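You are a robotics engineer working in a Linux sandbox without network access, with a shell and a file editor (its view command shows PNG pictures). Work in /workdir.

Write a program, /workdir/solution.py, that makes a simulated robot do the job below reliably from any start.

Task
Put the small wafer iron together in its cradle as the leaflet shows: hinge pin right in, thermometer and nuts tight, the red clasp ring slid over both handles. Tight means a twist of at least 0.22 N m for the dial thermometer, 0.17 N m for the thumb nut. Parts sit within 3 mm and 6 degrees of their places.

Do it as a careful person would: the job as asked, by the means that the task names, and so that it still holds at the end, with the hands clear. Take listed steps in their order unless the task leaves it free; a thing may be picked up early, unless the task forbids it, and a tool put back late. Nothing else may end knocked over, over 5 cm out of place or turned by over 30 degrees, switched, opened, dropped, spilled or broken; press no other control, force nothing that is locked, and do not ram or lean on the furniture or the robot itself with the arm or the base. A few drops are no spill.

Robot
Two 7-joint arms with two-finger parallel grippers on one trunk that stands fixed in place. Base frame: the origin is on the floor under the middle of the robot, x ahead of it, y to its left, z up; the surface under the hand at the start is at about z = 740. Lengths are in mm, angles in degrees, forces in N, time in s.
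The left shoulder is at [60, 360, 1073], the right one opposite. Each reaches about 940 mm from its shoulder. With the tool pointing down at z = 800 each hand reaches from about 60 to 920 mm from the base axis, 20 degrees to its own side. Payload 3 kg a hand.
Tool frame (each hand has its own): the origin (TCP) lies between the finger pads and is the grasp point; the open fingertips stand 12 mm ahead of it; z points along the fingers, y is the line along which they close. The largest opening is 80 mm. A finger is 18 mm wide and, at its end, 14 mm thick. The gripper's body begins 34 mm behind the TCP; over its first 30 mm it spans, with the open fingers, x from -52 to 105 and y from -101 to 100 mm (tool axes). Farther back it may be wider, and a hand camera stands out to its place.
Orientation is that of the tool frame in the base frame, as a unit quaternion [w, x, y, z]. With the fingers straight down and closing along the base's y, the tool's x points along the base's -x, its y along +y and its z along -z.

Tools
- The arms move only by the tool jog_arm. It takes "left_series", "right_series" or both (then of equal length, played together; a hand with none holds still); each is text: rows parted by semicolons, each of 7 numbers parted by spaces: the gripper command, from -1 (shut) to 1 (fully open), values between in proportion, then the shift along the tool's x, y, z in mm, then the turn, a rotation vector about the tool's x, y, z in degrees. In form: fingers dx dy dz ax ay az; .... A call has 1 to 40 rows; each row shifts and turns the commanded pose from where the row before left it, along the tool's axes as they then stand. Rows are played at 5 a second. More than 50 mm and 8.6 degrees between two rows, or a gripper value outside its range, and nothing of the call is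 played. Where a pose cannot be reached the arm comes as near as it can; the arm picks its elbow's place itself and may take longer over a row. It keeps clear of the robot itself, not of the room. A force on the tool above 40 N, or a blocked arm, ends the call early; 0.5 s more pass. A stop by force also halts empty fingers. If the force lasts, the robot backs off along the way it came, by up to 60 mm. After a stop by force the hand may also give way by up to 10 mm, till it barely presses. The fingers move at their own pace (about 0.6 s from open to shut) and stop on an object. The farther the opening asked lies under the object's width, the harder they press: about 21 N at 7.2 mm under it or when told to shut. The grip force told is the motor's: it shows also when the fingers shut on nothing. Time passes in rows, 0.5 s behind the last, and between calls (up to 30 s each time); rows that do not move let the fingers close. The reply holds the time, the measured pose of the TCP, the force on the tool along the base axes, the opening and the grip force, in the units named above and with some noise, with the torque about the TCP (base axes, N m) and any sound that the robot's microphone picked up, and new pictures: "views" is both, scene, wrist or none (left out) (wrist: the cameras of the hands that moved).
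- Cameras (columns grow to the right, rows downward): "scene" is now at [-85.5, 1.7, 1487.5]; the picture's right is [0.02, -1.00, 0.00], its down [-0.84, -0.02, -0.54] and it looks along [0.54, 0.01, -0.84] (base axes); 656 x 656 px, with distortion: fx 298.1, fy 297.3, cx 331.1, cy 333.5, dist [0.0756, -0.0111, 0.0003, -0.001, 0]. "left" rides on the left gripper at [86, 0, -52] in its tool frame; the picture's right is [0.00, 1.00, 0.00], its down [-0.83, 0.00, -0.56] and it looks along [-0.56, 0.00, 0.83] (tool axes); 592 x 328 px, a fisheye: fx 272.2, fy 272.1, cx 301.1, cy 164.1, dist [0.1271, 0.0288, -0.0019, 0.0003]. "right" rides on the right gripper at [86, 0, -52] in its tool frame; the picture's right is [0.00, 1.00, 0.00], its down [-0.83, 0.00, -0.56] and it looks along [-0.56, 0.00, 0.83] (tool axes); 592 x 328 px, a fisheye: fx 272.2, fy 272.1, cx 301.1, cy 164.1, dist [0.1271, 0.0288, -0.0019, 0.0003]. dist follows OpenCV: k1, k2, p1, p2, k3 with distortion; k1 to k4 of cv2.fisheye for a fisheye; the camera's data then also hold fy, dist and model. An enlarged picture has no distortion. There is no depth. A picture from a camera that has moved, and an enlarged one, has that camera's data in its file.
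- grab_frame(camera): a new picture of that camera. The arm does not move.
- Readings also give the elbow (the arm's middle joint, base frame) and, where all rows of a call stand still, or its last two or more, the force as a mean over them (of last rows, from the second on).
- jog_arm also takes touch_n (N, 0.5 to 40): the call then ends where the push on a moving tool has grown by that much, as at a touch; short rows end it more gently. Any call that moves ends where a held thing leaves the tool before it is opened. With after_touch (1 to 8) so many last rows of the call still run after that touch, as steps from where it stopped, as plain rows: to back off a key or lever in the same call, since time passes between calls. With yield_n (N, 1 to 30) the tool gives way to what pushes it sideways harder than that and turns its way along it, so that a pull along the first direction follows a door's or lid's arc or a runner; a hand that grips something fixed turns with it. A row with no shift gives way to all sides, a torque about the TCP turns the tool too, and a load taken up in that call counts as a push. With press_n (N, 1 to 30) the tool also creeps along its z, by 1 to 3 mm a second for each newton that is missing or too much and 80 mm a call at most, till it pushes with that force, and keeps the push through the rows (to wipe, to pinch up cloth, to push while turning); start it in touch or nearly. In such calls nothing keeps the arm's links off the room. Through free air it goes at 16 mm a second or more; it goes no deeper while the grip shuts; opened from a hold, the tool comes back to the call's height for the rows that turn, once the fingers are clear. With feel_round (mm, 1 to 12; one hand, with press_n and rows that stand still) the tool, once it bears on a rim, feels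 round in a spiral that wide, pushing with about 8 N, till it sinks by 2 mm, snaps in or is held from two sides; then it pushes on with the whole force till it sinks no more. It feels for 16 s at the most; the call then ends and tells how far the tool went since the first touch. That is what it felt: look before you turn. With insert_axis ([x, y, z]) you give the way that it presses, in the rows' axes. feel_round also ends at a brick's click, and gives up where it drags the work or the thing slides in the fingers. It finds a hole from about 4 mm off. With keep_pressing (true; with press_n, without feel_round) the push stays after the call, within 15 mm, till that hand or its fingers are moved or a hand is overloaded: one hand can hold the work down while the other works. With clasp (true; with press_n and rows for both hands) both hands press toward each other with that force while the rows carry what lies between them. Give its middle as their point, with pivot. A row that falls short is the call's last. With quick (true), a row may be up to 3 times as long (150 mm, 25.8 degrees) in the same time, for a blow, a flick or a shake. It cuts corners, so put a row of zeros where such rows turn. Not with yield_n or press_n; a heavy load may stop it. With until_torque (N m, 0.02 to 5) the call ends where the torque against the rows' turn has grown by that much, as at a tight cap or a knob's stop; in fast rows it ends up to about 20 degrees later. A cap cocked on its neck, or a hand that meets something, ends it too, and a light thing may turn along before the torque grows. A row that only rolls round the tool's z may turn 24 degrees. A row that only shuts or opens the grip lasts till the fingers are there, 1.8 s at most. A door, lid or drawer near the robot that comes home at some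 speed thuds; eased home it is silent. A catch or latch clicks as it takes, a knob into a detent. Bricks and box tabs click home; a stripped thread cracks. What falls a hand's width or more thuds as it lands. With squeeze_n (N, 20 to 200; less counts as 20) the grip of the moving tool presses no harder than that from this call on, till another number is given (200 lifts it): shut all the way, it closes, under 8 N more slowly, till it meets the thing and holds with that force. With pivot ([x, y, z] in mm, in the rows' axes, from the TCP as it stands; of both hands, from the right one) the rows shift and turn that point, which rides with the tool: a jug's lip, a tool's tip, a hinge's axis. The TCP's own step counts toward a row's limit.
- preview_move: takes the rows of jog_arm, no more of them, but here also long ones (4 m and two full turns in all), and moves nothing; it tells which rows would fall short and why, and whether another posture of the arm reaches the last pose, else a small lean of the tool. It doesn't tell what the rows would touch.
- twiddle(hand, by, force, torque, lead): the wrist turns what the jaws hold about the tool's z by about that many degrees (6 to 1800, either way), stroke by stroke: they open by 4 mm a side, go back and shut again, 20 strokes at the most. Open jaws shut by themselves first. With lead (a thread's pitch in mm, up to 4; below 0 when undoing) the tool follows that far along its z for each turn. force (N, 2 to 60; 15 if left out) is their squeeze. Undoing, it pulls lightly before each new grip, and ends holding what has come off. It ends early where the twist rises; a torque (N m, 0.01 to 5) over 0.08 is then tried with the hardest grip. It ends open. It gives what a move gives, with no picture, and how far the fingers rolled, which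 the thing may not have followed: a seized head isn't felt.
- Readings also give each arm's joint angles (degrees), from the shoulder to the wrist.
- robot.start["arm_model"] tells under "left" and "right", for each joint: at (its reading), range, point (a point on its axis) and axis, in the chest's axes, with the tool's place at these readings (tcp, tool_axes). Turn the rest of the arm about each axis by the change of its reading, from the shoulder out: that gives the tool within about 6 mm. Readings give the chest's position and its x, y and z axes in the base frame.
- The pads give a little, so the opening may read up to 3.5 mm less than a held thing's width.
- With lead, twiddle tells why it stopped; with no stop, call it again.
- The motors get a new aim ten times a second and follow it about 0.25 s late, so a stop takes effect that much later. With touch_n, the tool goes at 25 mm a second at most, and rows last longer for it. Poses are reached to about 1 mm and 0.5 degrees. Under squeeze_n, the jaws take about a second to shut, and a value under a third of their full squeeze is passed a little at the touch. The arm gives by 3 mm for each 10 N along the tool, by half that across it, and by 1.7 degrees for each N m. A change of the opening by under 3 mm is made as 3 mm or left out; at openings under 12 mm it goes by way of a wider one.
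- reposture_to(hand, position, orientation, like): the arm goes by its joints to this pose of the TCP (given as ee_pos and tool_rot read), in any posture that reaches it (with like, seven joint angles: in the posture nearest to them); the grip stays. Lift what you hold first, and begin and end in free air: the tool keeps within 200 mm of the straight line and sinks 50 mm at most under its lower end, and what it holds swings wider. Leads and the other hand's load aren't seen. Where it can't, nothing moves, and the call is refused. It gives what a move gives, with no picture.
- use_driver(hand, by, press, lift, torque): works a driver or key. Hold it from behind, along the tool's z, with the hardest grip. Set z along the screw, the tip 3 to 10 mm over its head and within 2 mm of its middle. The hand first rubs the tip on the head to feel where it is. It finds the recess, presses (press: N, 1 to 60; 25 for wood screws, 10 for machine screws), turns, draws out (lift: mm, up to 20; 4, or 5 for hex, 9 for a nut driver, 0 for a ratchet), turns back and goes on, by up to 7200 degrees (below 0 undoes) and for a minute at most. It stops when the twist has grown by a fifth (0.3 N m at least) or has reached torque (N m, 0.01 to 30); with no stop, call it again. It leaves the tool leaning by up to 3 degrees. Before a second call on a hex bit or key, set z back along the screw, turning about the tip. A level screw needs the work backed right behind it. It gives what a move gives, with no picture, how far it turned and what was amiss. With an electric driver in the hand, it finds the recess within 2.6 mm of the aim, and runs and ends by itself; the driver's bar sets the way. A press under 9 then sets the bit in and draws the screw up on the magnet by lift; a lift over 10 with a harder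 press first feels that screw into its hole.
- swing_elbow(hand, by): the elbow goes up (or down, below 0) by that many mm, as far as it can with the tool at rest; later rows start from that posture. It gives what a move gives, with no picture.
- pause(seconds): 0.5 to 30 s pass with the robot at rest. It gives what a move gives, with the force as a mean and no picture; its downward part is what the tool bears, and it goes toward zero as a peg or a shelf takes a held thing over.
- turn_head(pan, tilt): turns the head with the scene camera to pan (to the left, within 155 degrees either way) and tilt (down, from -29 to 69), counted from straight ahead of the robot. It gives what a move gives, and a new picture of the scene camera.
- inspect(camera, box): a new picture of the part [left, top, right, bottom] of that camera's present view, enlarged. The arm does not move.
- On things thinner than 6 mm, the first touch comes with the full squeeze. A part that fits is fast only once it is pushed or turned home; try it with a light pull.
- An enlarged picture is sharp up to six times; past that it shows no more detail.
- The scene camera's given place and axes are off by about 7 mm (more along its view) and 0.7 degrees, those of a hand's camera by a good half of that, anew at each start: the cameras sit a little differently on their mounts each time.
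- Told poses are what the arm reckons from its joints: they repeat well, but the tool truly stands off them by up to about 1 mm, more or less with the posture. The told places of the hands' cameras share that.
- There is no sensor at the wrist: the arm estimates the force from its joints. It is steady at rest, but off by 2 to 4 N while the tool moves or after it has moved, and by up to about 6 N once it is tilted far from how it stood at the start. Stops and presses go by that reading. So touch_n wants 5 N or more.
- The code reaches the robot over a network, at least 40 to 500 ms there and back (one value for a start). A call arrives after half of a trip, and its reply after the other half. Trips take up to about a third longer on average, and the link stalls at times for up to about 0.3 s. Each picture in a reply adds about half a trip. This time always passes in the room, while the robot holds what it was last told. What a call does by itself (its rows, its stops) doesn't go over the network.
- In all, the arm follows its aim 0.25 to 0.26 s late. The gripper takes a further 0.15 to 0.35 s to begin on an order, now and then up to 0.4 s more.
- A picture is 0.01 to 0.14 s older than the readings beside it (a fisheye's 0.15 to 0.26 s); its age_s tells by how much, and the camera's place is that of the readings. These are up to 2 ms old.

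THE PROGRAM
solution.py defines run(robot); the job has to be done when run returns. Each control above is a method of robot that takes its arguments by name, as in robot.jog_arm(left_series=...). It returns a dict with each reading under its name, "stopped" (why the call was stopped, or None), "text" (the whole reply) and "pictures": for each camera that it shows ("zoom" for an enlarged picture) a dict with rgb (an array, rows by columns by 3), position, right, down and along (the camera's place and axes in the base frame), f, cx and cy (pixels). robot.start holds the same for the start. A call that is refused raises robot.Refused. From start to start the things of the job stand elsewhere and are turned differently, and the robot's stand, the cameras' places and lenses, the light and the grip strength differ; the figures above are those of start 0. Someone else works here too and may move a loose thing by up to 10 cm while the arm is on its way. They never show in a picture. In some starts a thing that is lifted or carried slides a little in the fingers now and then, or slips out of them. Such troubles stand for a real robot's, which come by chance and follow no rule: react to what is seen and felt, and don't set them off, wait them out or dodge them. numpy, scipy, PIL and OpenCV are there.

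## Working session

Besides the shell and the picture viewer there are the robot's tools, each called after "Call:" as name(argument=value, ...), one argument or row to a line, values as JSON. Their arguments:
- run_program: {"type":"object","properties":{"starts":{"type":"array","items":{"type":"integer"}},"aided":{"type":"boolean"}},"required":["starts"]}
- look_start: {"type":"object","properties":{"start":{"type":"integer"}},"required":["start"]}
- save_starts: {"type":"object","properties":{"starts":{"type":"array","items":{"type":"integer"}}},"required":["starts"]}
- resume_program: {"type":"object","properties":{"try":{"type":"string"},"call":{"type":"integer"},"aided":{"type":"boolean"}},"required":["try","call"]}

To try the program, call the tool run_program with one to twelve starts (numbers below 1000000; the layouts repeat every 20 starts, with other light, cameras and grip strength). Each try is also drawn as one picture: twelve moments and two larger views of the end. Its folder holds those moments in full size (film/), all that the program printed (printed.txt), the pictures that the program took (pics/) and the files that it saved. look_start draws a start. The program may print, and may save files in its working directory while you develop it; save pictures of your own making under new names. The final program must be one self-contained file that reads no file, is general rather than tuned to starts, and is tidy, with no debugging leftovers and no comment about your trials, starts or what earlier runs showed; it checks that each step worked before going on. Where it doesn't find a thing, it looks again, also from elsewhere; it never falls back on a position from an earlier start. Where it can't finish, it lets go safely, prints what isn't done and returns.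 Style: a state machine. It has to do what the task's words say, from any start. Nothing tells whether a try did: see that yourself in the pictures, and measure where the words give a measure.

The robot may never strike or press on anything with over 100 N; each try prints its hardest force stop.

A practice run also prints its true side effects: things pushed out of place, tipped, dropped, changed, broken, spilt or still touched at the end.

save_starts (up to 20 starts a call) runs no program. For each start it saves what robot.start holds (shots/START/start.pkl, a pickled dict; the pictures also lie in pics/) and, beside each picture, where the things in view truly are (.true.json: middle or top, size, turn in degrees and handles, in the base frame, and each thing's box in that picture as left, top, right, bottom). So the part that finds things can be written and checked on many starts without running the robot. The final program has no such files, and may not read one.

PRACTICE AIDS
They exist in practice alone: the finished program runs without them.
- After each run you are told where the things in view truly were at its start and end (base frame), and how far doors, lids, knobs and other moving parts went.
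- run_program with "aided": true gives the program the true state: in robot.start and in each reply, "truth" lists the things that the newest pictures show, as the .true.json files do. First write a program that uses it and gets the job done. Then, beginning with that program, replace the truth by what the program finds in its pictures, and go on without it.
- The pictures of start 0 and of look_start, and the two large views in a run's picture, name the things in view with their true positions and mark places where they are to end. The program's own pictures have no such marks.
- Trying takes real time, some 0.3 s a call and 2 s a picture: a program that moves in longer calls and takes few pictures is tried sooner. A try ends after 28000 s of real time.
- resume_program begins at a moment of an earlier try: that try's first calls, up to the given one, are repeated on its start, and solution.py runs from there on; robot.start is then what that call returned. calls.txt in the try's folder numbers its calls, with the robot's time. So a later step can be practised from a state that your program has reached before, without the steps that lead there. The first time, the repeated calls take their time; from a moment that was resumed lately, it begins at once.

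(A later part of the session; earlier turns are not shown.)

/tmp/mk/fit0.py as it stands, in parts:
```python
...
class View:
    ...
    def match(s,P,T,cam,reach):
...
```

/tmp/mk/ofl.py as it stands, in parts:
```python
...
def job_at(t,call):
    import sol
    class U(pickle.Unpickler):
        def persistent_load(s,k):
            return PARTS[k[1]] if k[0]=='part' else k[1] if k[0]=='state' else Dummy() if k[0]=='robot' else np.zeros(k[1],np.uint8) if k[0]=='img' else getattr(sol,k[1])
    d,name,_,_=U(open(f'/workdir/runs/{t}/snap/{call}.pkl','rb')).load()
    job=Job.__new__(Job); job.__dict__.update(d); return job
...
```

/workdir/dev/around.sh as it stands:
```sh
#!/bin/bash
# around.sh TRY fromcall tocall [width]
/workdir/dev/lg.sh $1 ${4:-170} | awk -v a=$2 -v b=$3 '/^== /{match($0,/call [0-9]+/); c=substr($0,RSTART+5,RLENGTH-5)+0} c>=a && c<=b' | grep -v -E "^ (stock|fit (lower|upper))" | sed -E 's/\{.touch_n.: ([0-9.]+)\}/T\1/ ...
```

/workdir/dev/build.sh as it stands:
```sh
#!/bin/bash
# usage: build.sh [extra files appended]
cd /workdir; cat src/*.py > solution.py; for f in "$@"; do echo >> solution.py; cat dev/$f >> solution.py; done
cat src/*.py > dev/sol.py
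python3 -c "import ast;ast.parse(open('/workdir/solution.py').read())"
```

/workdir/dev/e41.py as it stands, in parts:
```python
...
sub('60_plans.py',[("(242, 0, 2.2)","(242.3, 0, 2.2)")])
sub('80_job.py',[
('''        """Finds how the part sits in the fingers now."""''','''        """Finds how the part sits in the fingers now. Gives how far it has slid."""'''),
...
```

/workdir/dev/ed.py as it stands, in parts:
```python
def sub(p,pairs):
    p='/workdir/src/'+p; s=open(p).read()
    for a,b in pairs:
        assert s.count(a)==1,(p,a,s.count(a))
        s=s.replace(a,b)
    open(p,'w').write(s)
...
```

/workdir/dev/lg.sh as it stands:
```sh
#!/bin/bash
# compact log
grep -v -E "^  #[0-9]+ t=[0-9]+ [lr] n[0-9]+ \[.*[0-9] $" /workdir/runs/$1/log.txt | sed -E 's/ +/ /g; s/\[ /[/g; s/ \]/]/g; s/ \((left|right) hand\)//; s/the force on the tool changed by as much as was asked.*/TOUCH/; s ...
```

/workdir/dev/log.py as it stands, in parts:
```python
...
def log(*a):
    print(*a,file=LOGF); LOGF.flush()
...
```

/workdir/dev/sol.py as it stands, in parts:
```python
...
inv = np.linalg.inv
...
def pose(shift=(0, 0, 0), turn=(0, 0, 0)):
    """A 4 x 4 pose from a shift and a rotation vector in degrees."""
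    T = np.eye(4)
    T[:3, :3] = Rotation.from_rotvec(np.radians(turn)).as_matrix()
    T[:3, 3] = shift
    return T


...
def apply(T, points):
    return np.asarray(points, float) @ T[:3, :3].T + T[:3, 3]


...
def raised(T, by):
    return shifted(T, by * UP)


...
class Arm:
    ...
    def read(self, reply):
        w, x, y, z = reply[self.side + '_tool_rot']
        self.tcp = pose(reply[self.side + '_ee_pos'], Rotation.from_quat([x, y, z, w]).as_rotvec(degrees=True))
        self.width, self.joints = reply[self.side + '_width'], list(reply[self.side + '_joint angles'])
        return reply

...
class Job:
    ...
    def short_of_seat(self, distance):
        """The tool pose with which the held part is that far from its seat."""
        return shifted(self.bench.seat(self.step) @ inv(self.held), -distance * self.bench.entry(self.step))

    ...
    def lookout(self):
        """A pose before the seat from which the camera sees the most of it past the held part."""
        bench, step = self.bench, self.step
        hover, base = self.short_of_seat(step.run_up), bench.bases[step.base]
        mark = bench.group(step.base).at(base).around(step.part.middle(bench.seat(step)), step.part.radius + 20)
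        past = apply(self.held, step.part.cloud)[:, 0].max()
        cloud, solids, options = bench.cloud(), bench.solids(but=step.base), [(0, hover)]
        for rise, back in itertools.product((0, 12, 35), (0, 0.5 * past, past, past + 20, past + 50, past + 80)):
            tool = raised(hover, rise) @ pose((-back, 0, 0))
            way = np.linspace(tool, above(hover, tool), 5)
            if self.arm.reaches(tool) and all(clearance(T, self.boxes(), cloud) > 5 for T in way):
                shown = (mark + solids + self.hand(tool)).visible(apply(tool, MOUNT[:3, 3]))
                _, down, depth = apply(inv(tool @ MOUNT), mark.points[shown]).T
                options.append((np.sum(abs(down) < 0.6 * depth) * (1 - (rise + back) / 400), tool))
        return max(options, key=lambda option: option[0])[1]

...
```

```bash
cd /workdir; dev/around.sh 049_start122 200 320 190 | grep -v '^ *stock\|^ *track\|^ *gauge' | cut -c1-190 | head -70
```

```text
== choose spacer @200
== measure spacer @202
 plan spacer 0.3s right 10.4 open 30.8 take [340. -385. 764.] yaw -0 sw [0. 4.] put [605. -174. 804.] yaw 30 sw [-0. 45.]
 plan spacer 0.0s right 7.4 open 30.8 take [339. -385. 763.] yaw -0 sw [0. 4.] put [389. 8. 761.] yaw 167 sw [-6. 21.]
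 plan spacer 0.5s right 1.9 open 30.8 take [394. 5. 754.] yaw 90 sw [0. 0.] put [596. -179. 802.] yaw 60 sw [0. -0.]
 plan spacer 0.0s right 7.5 open 30.8 take [339. -385. 763.] yaw -0 sw [0. 4.] put [399. 8. 761.] yaw 13 sw [6. 21.]
 plan spacer 0.6s right 1.9 open 30.8 take [394. 5. 754.] yaw 90 sw [0. 0.] put [596. -179. 802.] yaw 60 sw [0. -0.]
 plan spacer 0.0s right 7.7 open 30.8 take [339. -385. 763.] yaw 180 sw [0. -4.] put [394. 0. 761.] yaw 90 sw [0. -20.]
 plan spacer 0.5s right 1.9 open 30.8 take [394. 5. 754.] yaw 90 sw [0. 0.] put [596. -179. 802.] yaw 60 sw [0. -0.]
 plan spacer 0.0s right 6.7 open 30.8 take [339. -385. 763.] yaw -0 sw [0. 4.] put [394. 10. 761.] yaw 90 sw [-0. 20.]
 plan spacer 0.5s right 1.9 open 30.8 take [394. 5. 754.] yaw 90 sw [0. 0.] put [596. -179. 802.] yaw 60 sw [0. -0.]
 plan spacer 0.0s right 8.6 open 30.8 take [339. -385. 763.] yaw 180 sw [0. -4.] put [384. 5. 758.] yaw -180 sw [-0. 45.]
 plan spacer 0.6s right 11.0 open 30.8 take [384. 5. 758.] yaw -180 sw [-0. 45.] put [586. -179. 803.] yaw 0 sw [-0. -45.]
 best spacer [56, 57] [338.6 -385.2 748.8] z [-0.66 0. 0.75] 0.85 of [0.84 0.84 0.84] 
== grasp spacer @211
 fit spacer [58] [-0.59 0.1 0.03 -0. -0. -0.] 0.92
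 fit spacer [58] [-0.59 0.1 0.03 -0. -0. -0.] 0.92
 #216 t=495 r n13 T8 [338.9 -385.1 764.7] err [-0.1 -0.02 0.19] [0.3 0.2 -0.1] F [1. -0.1 0.8] J [-124 -20 139 164 74 15 -58] w 31.0 0.0 
!! trouble the fingers missed the spacer
== recover spacer @217
== search spacer @223
== choose spacer @226
 plan spacer 0.5s right 5.5 open 30.8 take [333. -383. 754.] yaw 180 sw [-0. 0.] put [598. -175. 802.] yaw 60 sw [0. -0.]
== measure spacer @226
 plan spacer 0.7s right 8.7 open 30.8 take [338. -387. 763.] yaw 157 sw [15. -2.] put [592. -186. 806.] yaw 60 sw [0. -30.]
 plan spacer 0.3s right 7.4 open 30.8 take [338. -387. 763.] yaw 157 sw [15. -2.] put [394. -3. 759.] yaw 90 sw [0. -30.]
 plan spacer 0.7s right 1.9 open 30.8 take [394. 5. 754.] yaw 90 sw [0. 0.] put [596. -179. 802.] yaw 60 sw [0. -0.]
 plan spacer 0.1s right 7.4 open 30.8 take [338. -387. 763.] yaw 157 sw [15. -2.] put [394. -3. 759.] yaw 90 sw [0. -30.]
 plan spacer 0.7s right 1.9 open 30.8 take [394. 5. 754.] yaw 90 sw [0. 0.] put [596. -179. 802.] yaw 60 sw [0. -0.]
 best spacer [61, 62] [339.1 -383.3 747.7] z [-0.53 -0.03 0.85] 0.82 of [0.82 0.81 0.81] 
== grasp spacer @235
!! trouble the right arm did not get through: there is no free way
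== recover spacer @247
 #252 t=533 reposture_to {'hand': 'right', 'position': [300.0, -700.0, 1050.0], 'orientation': [6.123233995736766e-17, 0.0, 1.0, 0.0], 'like': [-9.3, -19.6, 0.7, 146.2, 0.3, 53.4, -8.8]} | 
== choose spacer @253
 plan spacer 0.6s right 8.9 open 30.8 take [338. -387. 763.] yaw -23 sw [-15. 2.] put [599. -172. 806.] yaw 60 sw [-0. 30.]
== measure spacer @253
 plan spacer 0.4s left 10.3 open 30.8 take [337. -380. 763.] yaw -152 sw [-16. -1.] put [599. -172. 806.] yaw -120 sw [-0. -30.]
 plan spacer 0.2s left 8.8 open 30.8 take [337. -380. 763.] yaw -152 sw [-16. -1.] put [394. 13. 759.] yaw -90 sw [0. -30.]
 plan spacer 0.5s right 1.9 open 30.8 take [394. 5. 754.] yaw 90 sw [0. 0.] put [596. -179. 802.] yaw 60 sw [0. -0.]
 plan spacer 0.1s left 8.8 open 30.8 take [337. -380. 763.] yaw -152 sw [-16. -1.] put [394. 13. 759.] yaw -90 sw [-0. -30.]
 plan spacer 0.5s right 1.9 open 30.8 take [394. 5. 754.] yaw 90 sw [0. 0.] put [596. -179. 802.] yaw 60 sw [0. -0.]
 plan spacer 0.1s left 8.8 open 30.8 take [337. -380. 763.] yaw -152 sw [-16. -1.] put [394. 13. 759.] yaw -90 sw [-0. -30.]
 plan spacer 0.4s right 1.9 open 30.8 take [394. 5. 754.] yaw 90 sw [0. 0.] put [596. -179. 802.] yaw 60 sw [0. -0.]
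 plan spacer 0.1s left 8.8 open 30.8 take [337. -380. 763.] yaw -152 sw [-16. -1.] put [394. 13. 759.] yaw -90 sw [0. -30.]
 plan spacer 0.5s right 1.9 open 30.8 take [394. 5. 754.] yaw 90 sw [0. 0.] put [596. -179. 802.] yaw 60 sw [0. -0.]
 plan spacer 0.0s right 11.1 open 30.8 take [342. -383. 764.] yaw -178 sw [0. -12.] put [383. 5. 759.] yaw -180 sw [-0. 45.]
 plan spacer 0.6s right 11.0 open 30.8 take [384. 5. 758.] yaw -180 sw [-0. 45.] put [586. -179. 803.] yaw 0 sw [-0. -45.]
 best spacer [64, 65] [339.1 -383.5 748.1] z [-0.54 -0.02 0.84] 0.85 of [0.84 0.84 0.84] 
== measure spacer @264
 plan spacer 0.5s left 10.4 open 30.8 take [338. -379. 764.] yaw -160 sw [-15. -2.] put [599. -172. 806.] yaw -120 sw [-0. -30.]
 plan spacer 0.2s left 8.9 open 30.8 take [338. -379. 764.] yaw -160 sw [-15. -2.] put [394. 13. 759.] yaw -90 sw [0. -30.]
 plan spacer 0.5s left 2.6 open 30.8 take [394. 5. 754.] yaw -90 sw [0. 0.] put [596. -179. 802.] yaw -90 sw [0. 0.]
 plan spacer 0.1s left 8.9 open 30.8 take [338. -379. 764.] yaw -160 sw [-15. -2.] put [394. 13. 759.] yaw -90 sw [-0. -30.]
 plan spacer 0.5s left 2.6 open 30.8 take [394. 5. 754.] yaw -90 sw [-0. 0.] put [596. -179. 802.] yaw -90 sw [0. 0.]
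 plan spacer 0.1s left 8.9 open 30.8 take [338. -379. 764.] yaw -160 sw [-15. -2.] put [394. 13. 759.] yaw -90 sw [-0. -30.]
 plan spacer 0.6s left 2.6 open 30.8 take [394. 5. 754.] yaw -90 sw [-0. 0.] put [596. -179. 802.] yaw -90 sw [0. 0.]
 plan spacer 0.1s left 8.9 open 30.8 take [338. -379. 764.] yaw -160 sw [-15. -2.] put [394. 13. 759.] yaw -90 sw [0. -30.]
 plan spacer 0.5s left 2.6 open 30.8 take [394. 5. 754.] yaw -90 sw [0. 0.] put [596. -179. 802.] yaw -90 sw [0. 0.]
 plan spacer 0.1s right 11.5 open 30.8 take [342. -386. 763.] yaw 162 sw [8. -15.] put [383. 5. 759.] yaw -180 sw [-0. 45.]
 plan spacer 0.7s left 11.1 open 30.8 take [383. 5. 759.] yaw -180 sw [-0. 45.] put [586. -174. 804.] yaw -30 sw [-0. -45.]
 plan spacer 0.0s right 11.5 open 30.8 take [342. -386. 763.] yaw 162 sw [8. -15.] put [383. 5. 759.] yaw 180 sw [0. 45.]
 plan spacer 0.7s left 11.1 open 30.8 take [383. 5. 759.] yaw 180 sw [0. 45.] put [586. -174. 804.] yaw -30 sw [-0. -45.]
 best spacer [67, 68] [338.6 -383.2 748.5] z [-0.52 0.05 0.85] 0.84 of [0.84 0.83 0.82] 
== grasp spacer @277
 fit spacer [69] [0.93 0.47 -0.01 0. 0. 0.] 0.65
 fit spacer [69] [0.93 0.49 -0.01 0. 0. 0.] 0.64
 #286 t=599 l n13 T8 [339.5 -378.3 763.8] err [0.82 0.42 0.26] [-0.2 0.2 -0.3] F [-1.8 -0.9 1.1] J [-84 -72 140 68 59 43 -118] w 31.2 0.0 
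!! trouble the fingers missed the spacer
== recover spacer @287
```

```bash
cd /workdir; dev/around.sh 049_start128 270 310 190 | cut -c1-190 | head -40
```

```text
== grasp handle grip @276
 fit handle grip [69] [-1.07 -0. -0.06 0. 0. -0.21] 0.76
 fit handle grip [69] [-1.07 0. -0.06 0. 0. -0.22] 0.75
 #281 t=625 l n13 T8 [595. -78.4 755.1] err [-0.19 -0.2 0.56] [-0.1 0.2 0.2] F [0. -0.7 0.9] J [-96 -76 118 85 72 64 -7] w 43.8 0.1 
== carry handle grip @283
 gauge handle grip [70] [-1.2 -0.4 4.] [-0.1 -4.3 -0.2] 0.96
 track upper plate [71] [0.9 1.8 -0.16] [0. 0. 0.61] 0.0 0.0s
!! trouble the seat of the handle grip is not in sight
== recover handle grip @287
== carry handle grip @290
 gauge handle grip [72] [-0.1 -0. 0.1] [-0. -0.1 0.] 0.96
 track upper plate [73] [0.9 1.8 -0.16] [0. 0. 0.61] 0.0 0.0s
!! trouble the seat of the handle grip is not in sight
== recover handle grip @294
== set_down handle grip @297
 #300 t=660 l n33 T6 [570. -122.2 755.1] err [-0.19 -0.7 3.56] [0.1 0.6 -0.2] F [1.6 1.4 0.4] J [-94 -78 118 82 72 66 -2] w 29.6 34.8 TOUCH
== choose handle grip @302
 plan handle grip 0.5s left 8.1 open 44 take [573. -123. 757.] yaw -14 sw [-0. 11.] put [545. -37. 816.] yaw -89 sw [0. 15.]
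== measure handle grip @304
 plan handle grip 0.2s right 4.6 open 44 take [572. -123. 755.] yaw -14 sw [0. -0.] put [545. 38. 812.] yaw 91 sw [0. 0.]
 best handle grip [75, 76] [536.9 -113.6 746.8] z [-0. 0.01 1.] 0.92 of [0.92 0.92 0.92] 
```

```bash
cd /workdir; dev/around.sh 049_start128 255 283 190 | grep "plan\|==" | cut -c1-190 | tail -6; dev/around.sh 049_start122 287 330 190 | grep -v '^ *stock\|^ *track\|^ *gauge\|^ plan' | cut -c1-190 | head -14; python3 dev/vw.py 049_start122 56-58 61 62 69 -c 6 -s 260; cp /tmp/m.png /tmp/m1.png; python3 dev/vw.py 049_start128 70-73 -c 4 -s 390; python3 -c "
import cv2,numpy as np
a=cv2.imread('/tmp/m1.png');b=cv2.imread('/tmp/m.png');cv2.imwrite('/tmp/m.png',np.vstack([a,b]))"
```

```text
== choose spacer @267
 plan handle grip 0.4s left 4.4 open 44 take [595. -78. 755.] yaw -14 sw [0. 0.] put [545. -34. 812.] yaw -89 sw [-0. 0.]
== measure handle grip @267
 plan handle grip 0.4s left 4.4 open 44 take [596. -78. 755.] yaw -14 sw [-0. -0.] put [545. -34. 812.] yaw -89 sw [-0. 0.]
== grasp handle grip @276
== carry handle grip @283
== recover spacer @287
== survey spacer @291
== choose spacer @299
== measure spacer @299
 best spacer [74, 75] [339.4 -390.7 744.5] z [-0.01 -0. 1.] 0.78 of [0.78 0.77 0.77] 
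== grasp spacer @308
 fit spacer [76] [-0.94 -0.04 0.02 0. -0. 0.] 0.84
 fit spacer [76] [-0.94 -0.04 0.02 0. -0. 0.] 0.84
 #319 t=645 r n13 T8 [333.1 -393.1 753.9] err [-0.5 -1.07 -0.42] [-0. 0.1 -0.2] F [0.6 -1. 0.] J [39 21 -25 161 94 9 -93] w 31.0 0.0 
== carry spacer @321
== push spacer @328
 #329 t=668 r n36 T7.0 [593.5 -184.7 802.2] err [0.29 -0.29 10.55] [0.1 0.1 -0.2] F [-0.3 0.4 1.4] J [71 46 -52 120 54 43 -76] w 16.0 25.9 TOUCH
```

View /tmp/m.png

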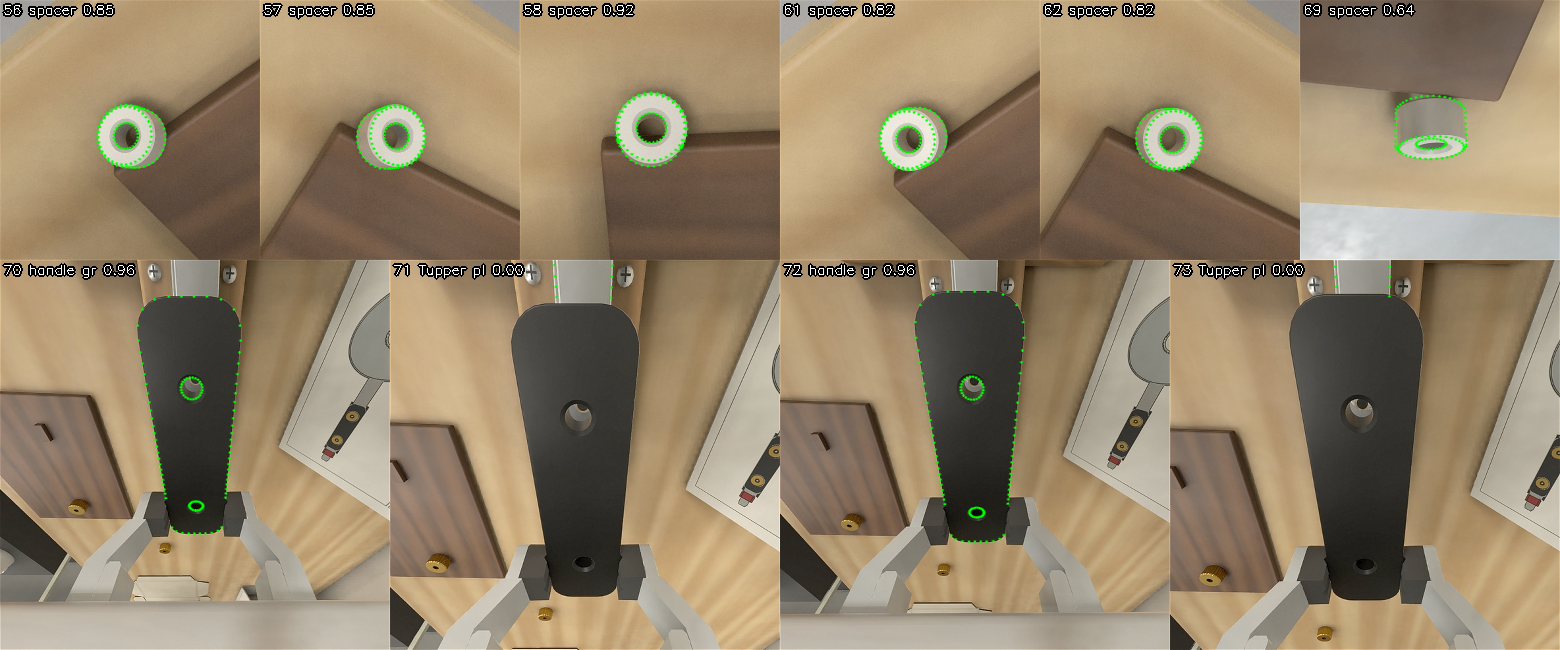

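```bash
cd /workdir/dev; cat > t2.py <<'EOF'
from ed import *
sub('80_job.py',[("""        for rise, back in itertools.product((0, 12, 35), (0, 0.5 * past, past, past + 20, past + 50, past + 80)):
            tool = raised(hover, rise) @ pose((-back, 0, 0))
""","""        backs = (0, 0.5 * past, past, past + 20, past + 50, past + 80)
        for aside, rise, back in itertools.product((0, 55, -55), (0, 12, 35), backs):
            if aside and any(count > 30 for count, _ in options):
                break
            tool = raised(hover, rise) @ pose((-back, aside, 0))
""")])
EOF
python3 t2.py; cd ..; dev/build.sh; cd dev; cat > t1.py <<'EOF'
from ofl import *
import sol,glob,re,collections
src=open('sol.py').read()
res=collections.defaultdict(list)
_max=max
def spy(o,key=None,**k):
    if isinstance(o,list) and o and isinstance(o[0],tuple) and o[0][0]==0 and getattr(o[0][1],'shape',0)==(4,4): spy.last=o
    return _max(o,key=key,**k)
for t in sorted(glob.glob('../runs/049_*')):
    t=t.split('/')[-1]
    for l in open(f'../runs/{t}/log.txt'):
        m=re.match(r'== carry (.*) \(call (\d+)',l)
        if m:
            job=job_at(t,int(m[2]))
            sol.max=lambda *a,**k: spy(*a,**k) if len(a)==1 else _max(*a,**k)
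            t0=time.time(); T=job.lookout(); del sol.max
            d=apply(inv(job.short_of_seat(job.step.run_up)),T[:3,3])
            res[m[1]].append(f"{_max(o[0] for o in spy.last):.0f}"+('*'+str(d.round()) if abs(d[1])>20 else ''))
for k,v in res.items(): print(k,' '.join(v))
EOF
python3 t1.py
```

```text
upper plate 219 219 221 195 216 219 219 219 219 217 219 219 219
hinge pin 59 64 60 52 61 55 64 60 43*[-19. -72. -29.] 56 63 78
heat cover 98 95 92 91 90 92 92 90 96 94 92 142
thermometer 139 138 138 140 136 138 137 140 136 138 135 140
spacer 86 83 86 83 86 83 86 83 81 83 86 86 86 86 86 83 86 83 81 83 86 83 81 83
handle grip 153 151 153 151 153 335*[ 0. 55.  0.] 331*[  1.  55. -12.] 326*[ 0. 55.  0.] 153 153 153 153 182 153
thumb nut 89 96 88 72 88 96 89 96 88 96 72 72 73 88 88 88 96 89 96 89 96 88 96 96 89 96
clasp ring 41 62 41 62 61 62 41 60 97 45 60 62 60 64
```

```bash
cd /workdir/dev; sed -i 's/any(count > 30 for count, _ in options)/any(count > 20 for count, _ in options)/' ../src/80_job.py; cat h4.py; sed -n 86,135p log.py; grep -h "trouble the part has slipped" -B4 ../runs/049_*/log.txt | grep "^==" | cut -c1-80; for t in 122 125 127 128 134 146; do ./lg.sh 049_start$t 130 | grep -A14 "slipped out" | grep "best" | head -1; done
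```

```text
# practice only: lets go of parts in mid-carry to exercise the recovery
MAXTROUBLE=6
DROPPED=set(); CUR={}
_play2=Arm.play
def _drop_play(self,poses,**o):
    job,state=CUR.get('job'),CUR.get('state')
    if job and job.held is not None and not o and state in('grasp','carry') and job.step not in DROPPED and len(poses)>=5 and self.opening==0:
        rng=CUR['rng']
        if state=='grasp':
            if rng.random()>0.15: return _play2(self,poses,**o)
            k=len(poses)-1
        else: k=int(min(len(poses)-1,rng.integers(2,12)))
        DROPPED.add(job.step)
        if job.step.part is PLATE and rng.random()<0.4: return _play2(self,poses,**o)
        P=(poses+poses[-1:]*4)[:k+4]
        rows=self.series(P)[self.side+'_series'].split('; ')
        for i in range(max(0,k-1),len(rows)): rows[i]=f'{(self.width+4)/40-1:.4f} '+rows[i].split(' ',1)[1]
        self.read(self.robot.jog_arm(**{self.side+'_series':'; '.join(rows)})); self.aim=self.tcp
        _play2(self,[self.aim]); 
        log('DROP',job.step.part.name,P[k][:3,3].round()); print('DROP',job.step.part.name,P[k][:3,3].round())
        return 'the held thing left the tool'
    return _play2(self,poses,**o)
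Arm.play=_drop_play
_drive=drive
def drive(job,state,until=None):
    CUR.update(job=job,rng=np.random.default_rng(int(abs(job.arms[0].tcp[:3,3].sum())*10)))
    def watch(job,state): CUR['state']=state.__name__; return False
    return _drive(job,state,watch)
    return st
Arm.play=_pl
MAXTROUBLE=5
def drive(job,state,until=None):
    while state:
        log(f'== {state.__name__} {job.step.part.name if job.step else ""} (call {job.robot.n})')
        if until and until(job,state): return state
        t=time.process_time()
        try: state=state()
        except Exception as e:
            log('!! trouble',e if isinstance(e,(Trouble,job.robot.Refused)) else traceback.format_exc()); isinstance(e,Trouble) or print('EXC',repr(e)); print(f'[{job.robot.n}]',end=' '); state=job.after(state,e)
        snap(job,state)
        if max(job.setbacks.values(),default=0)>MAXTROUBLE: print('dev stop',job.robot.n); return None
PARTS={p.name:p for p in (LOWER,PLATE,PIN,COVER,DIAL,SPACER,GRIP,NUT,RING,BOARD,LEAFLET)}
import io, base64, zlib
def snap(job,state):
    os.makedirs('snap',exist_ok=True)
    if state is None: return
    class P(pickle.Pickler):
        def persistent_id(s,o):
            if isinstance(o,Part): return ('part',o.name)
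            if isinstance(o,Spy): return ('robot',)
            if getattr(o,'__self__',None) is job: return ('state',o.__name__)
            if isinstance(o,np.ndarray) and o.dtype==np.uint8 and o.ndim==3: return ('img',o.shape)
            if isinstance(o,type) and o.__name__ in globals() and globals()[o.__name__] is o: return ('cls',o.__name__)
        def reducer_override(s,o):
            if isinstance(o,tuple) and hasattr(o,'_fields'): return (type(o),tuple(o))
            return NotImplemented
    b=io.BytesIO()
    try: P(b).dump((job.__dict__,state.__name__,NV[0],job.robot.n))
    except Exception as e: log('snap failed',repr(e)); return
    os.path.exists(f'snap/{job.robot.n}.pkl') or open(f'snap/{job.robot.n}.pkl','wb').write(b.getvalue())
def unsnap(text,robot):
    class U(pickle.Unpickler):
        def persistent_load(s,k):
            return PARTS[k[1]] if k[0]=='part' else getattr(job,k[1]) if k[0]=='state' else robot if k[0]=='robot' else np.zeros(k[1],np.uint8) if k[0]=='img' else globals()[k[1]]
    job=Job.__new__(Job)
    d,name,NV[0],robot.n=U(io.BytesIO(zlib.decompress(base64.b64decode(text)))).load()
    job.__dict__.update(d)
    return job,getattr(job,name)
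RESUME=None; HOOK=None; POST=False
def post(job):
    b=job.bench; job.step=b.steps[-1]; p=RING.middle(b.seat(job.step)); job.use(job.arms[1]); log('== post')
    for lean in (-35,-25,-15):
        tool=viewpoint(p,140,bearing(b.bases[PLATE][:3,1]),42,lean)
        if job.arm.reaches(tool) and clearance(tool,hand_boxes(0,80),b.cloud())>10:
            job.travel(tool); v=job.arm.look(p,60); job.locate(v); break
    job.use(None)
def run(robot):
    if RESUME: job,state=unsnap(RESUME,Spy(robot))
== carry clasp ring (call 451)
== carry upper plate (call 59)
== carry thumb nut (call 347)
== carry clasp ring (call 391)
== carry thumb nut (call 372)
 best thumb nut [103, 104] [454.7 -266.7 753.7] z [-0.01 0.01 1.] 0.93 of [0.93 0.93 0.93] 
 best clasp ring [107, 108] [649.2 -317.4 753.3] z [0.97 0.23 -0.] 0.89 of [0.89 0.85 0.85] 
 best upper plate [23, 24] [540.9 268.6 765.1] z [-0. -0. 1.] 0.8 of [0.8 0.8 0.8] 
 best thumb nut [88, 89] [493.7 -229.4 746.] z [-0. 0. 1.] 0.92 of [0.91 0.91 0.91] 
 best clasp ring [99, 100] [483.8 -413.9 761.7] z [-0.27 0.96 -0.] 0.9 of [0.9 0.9 0.9] 
 best thumb nut [90, 91] [656.8 -216.6 751.4] z [0.71 -0.7 -0.] 0.94 of [0.94 0.93 0.93] 
```

```bash
cd /workdir; sed -i 's/^MAXTROUBLE=6/MAXTROUBLE=8/' dev/h4.py; dev/build.sh log.py h4.py
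```

```text
(no output)
```

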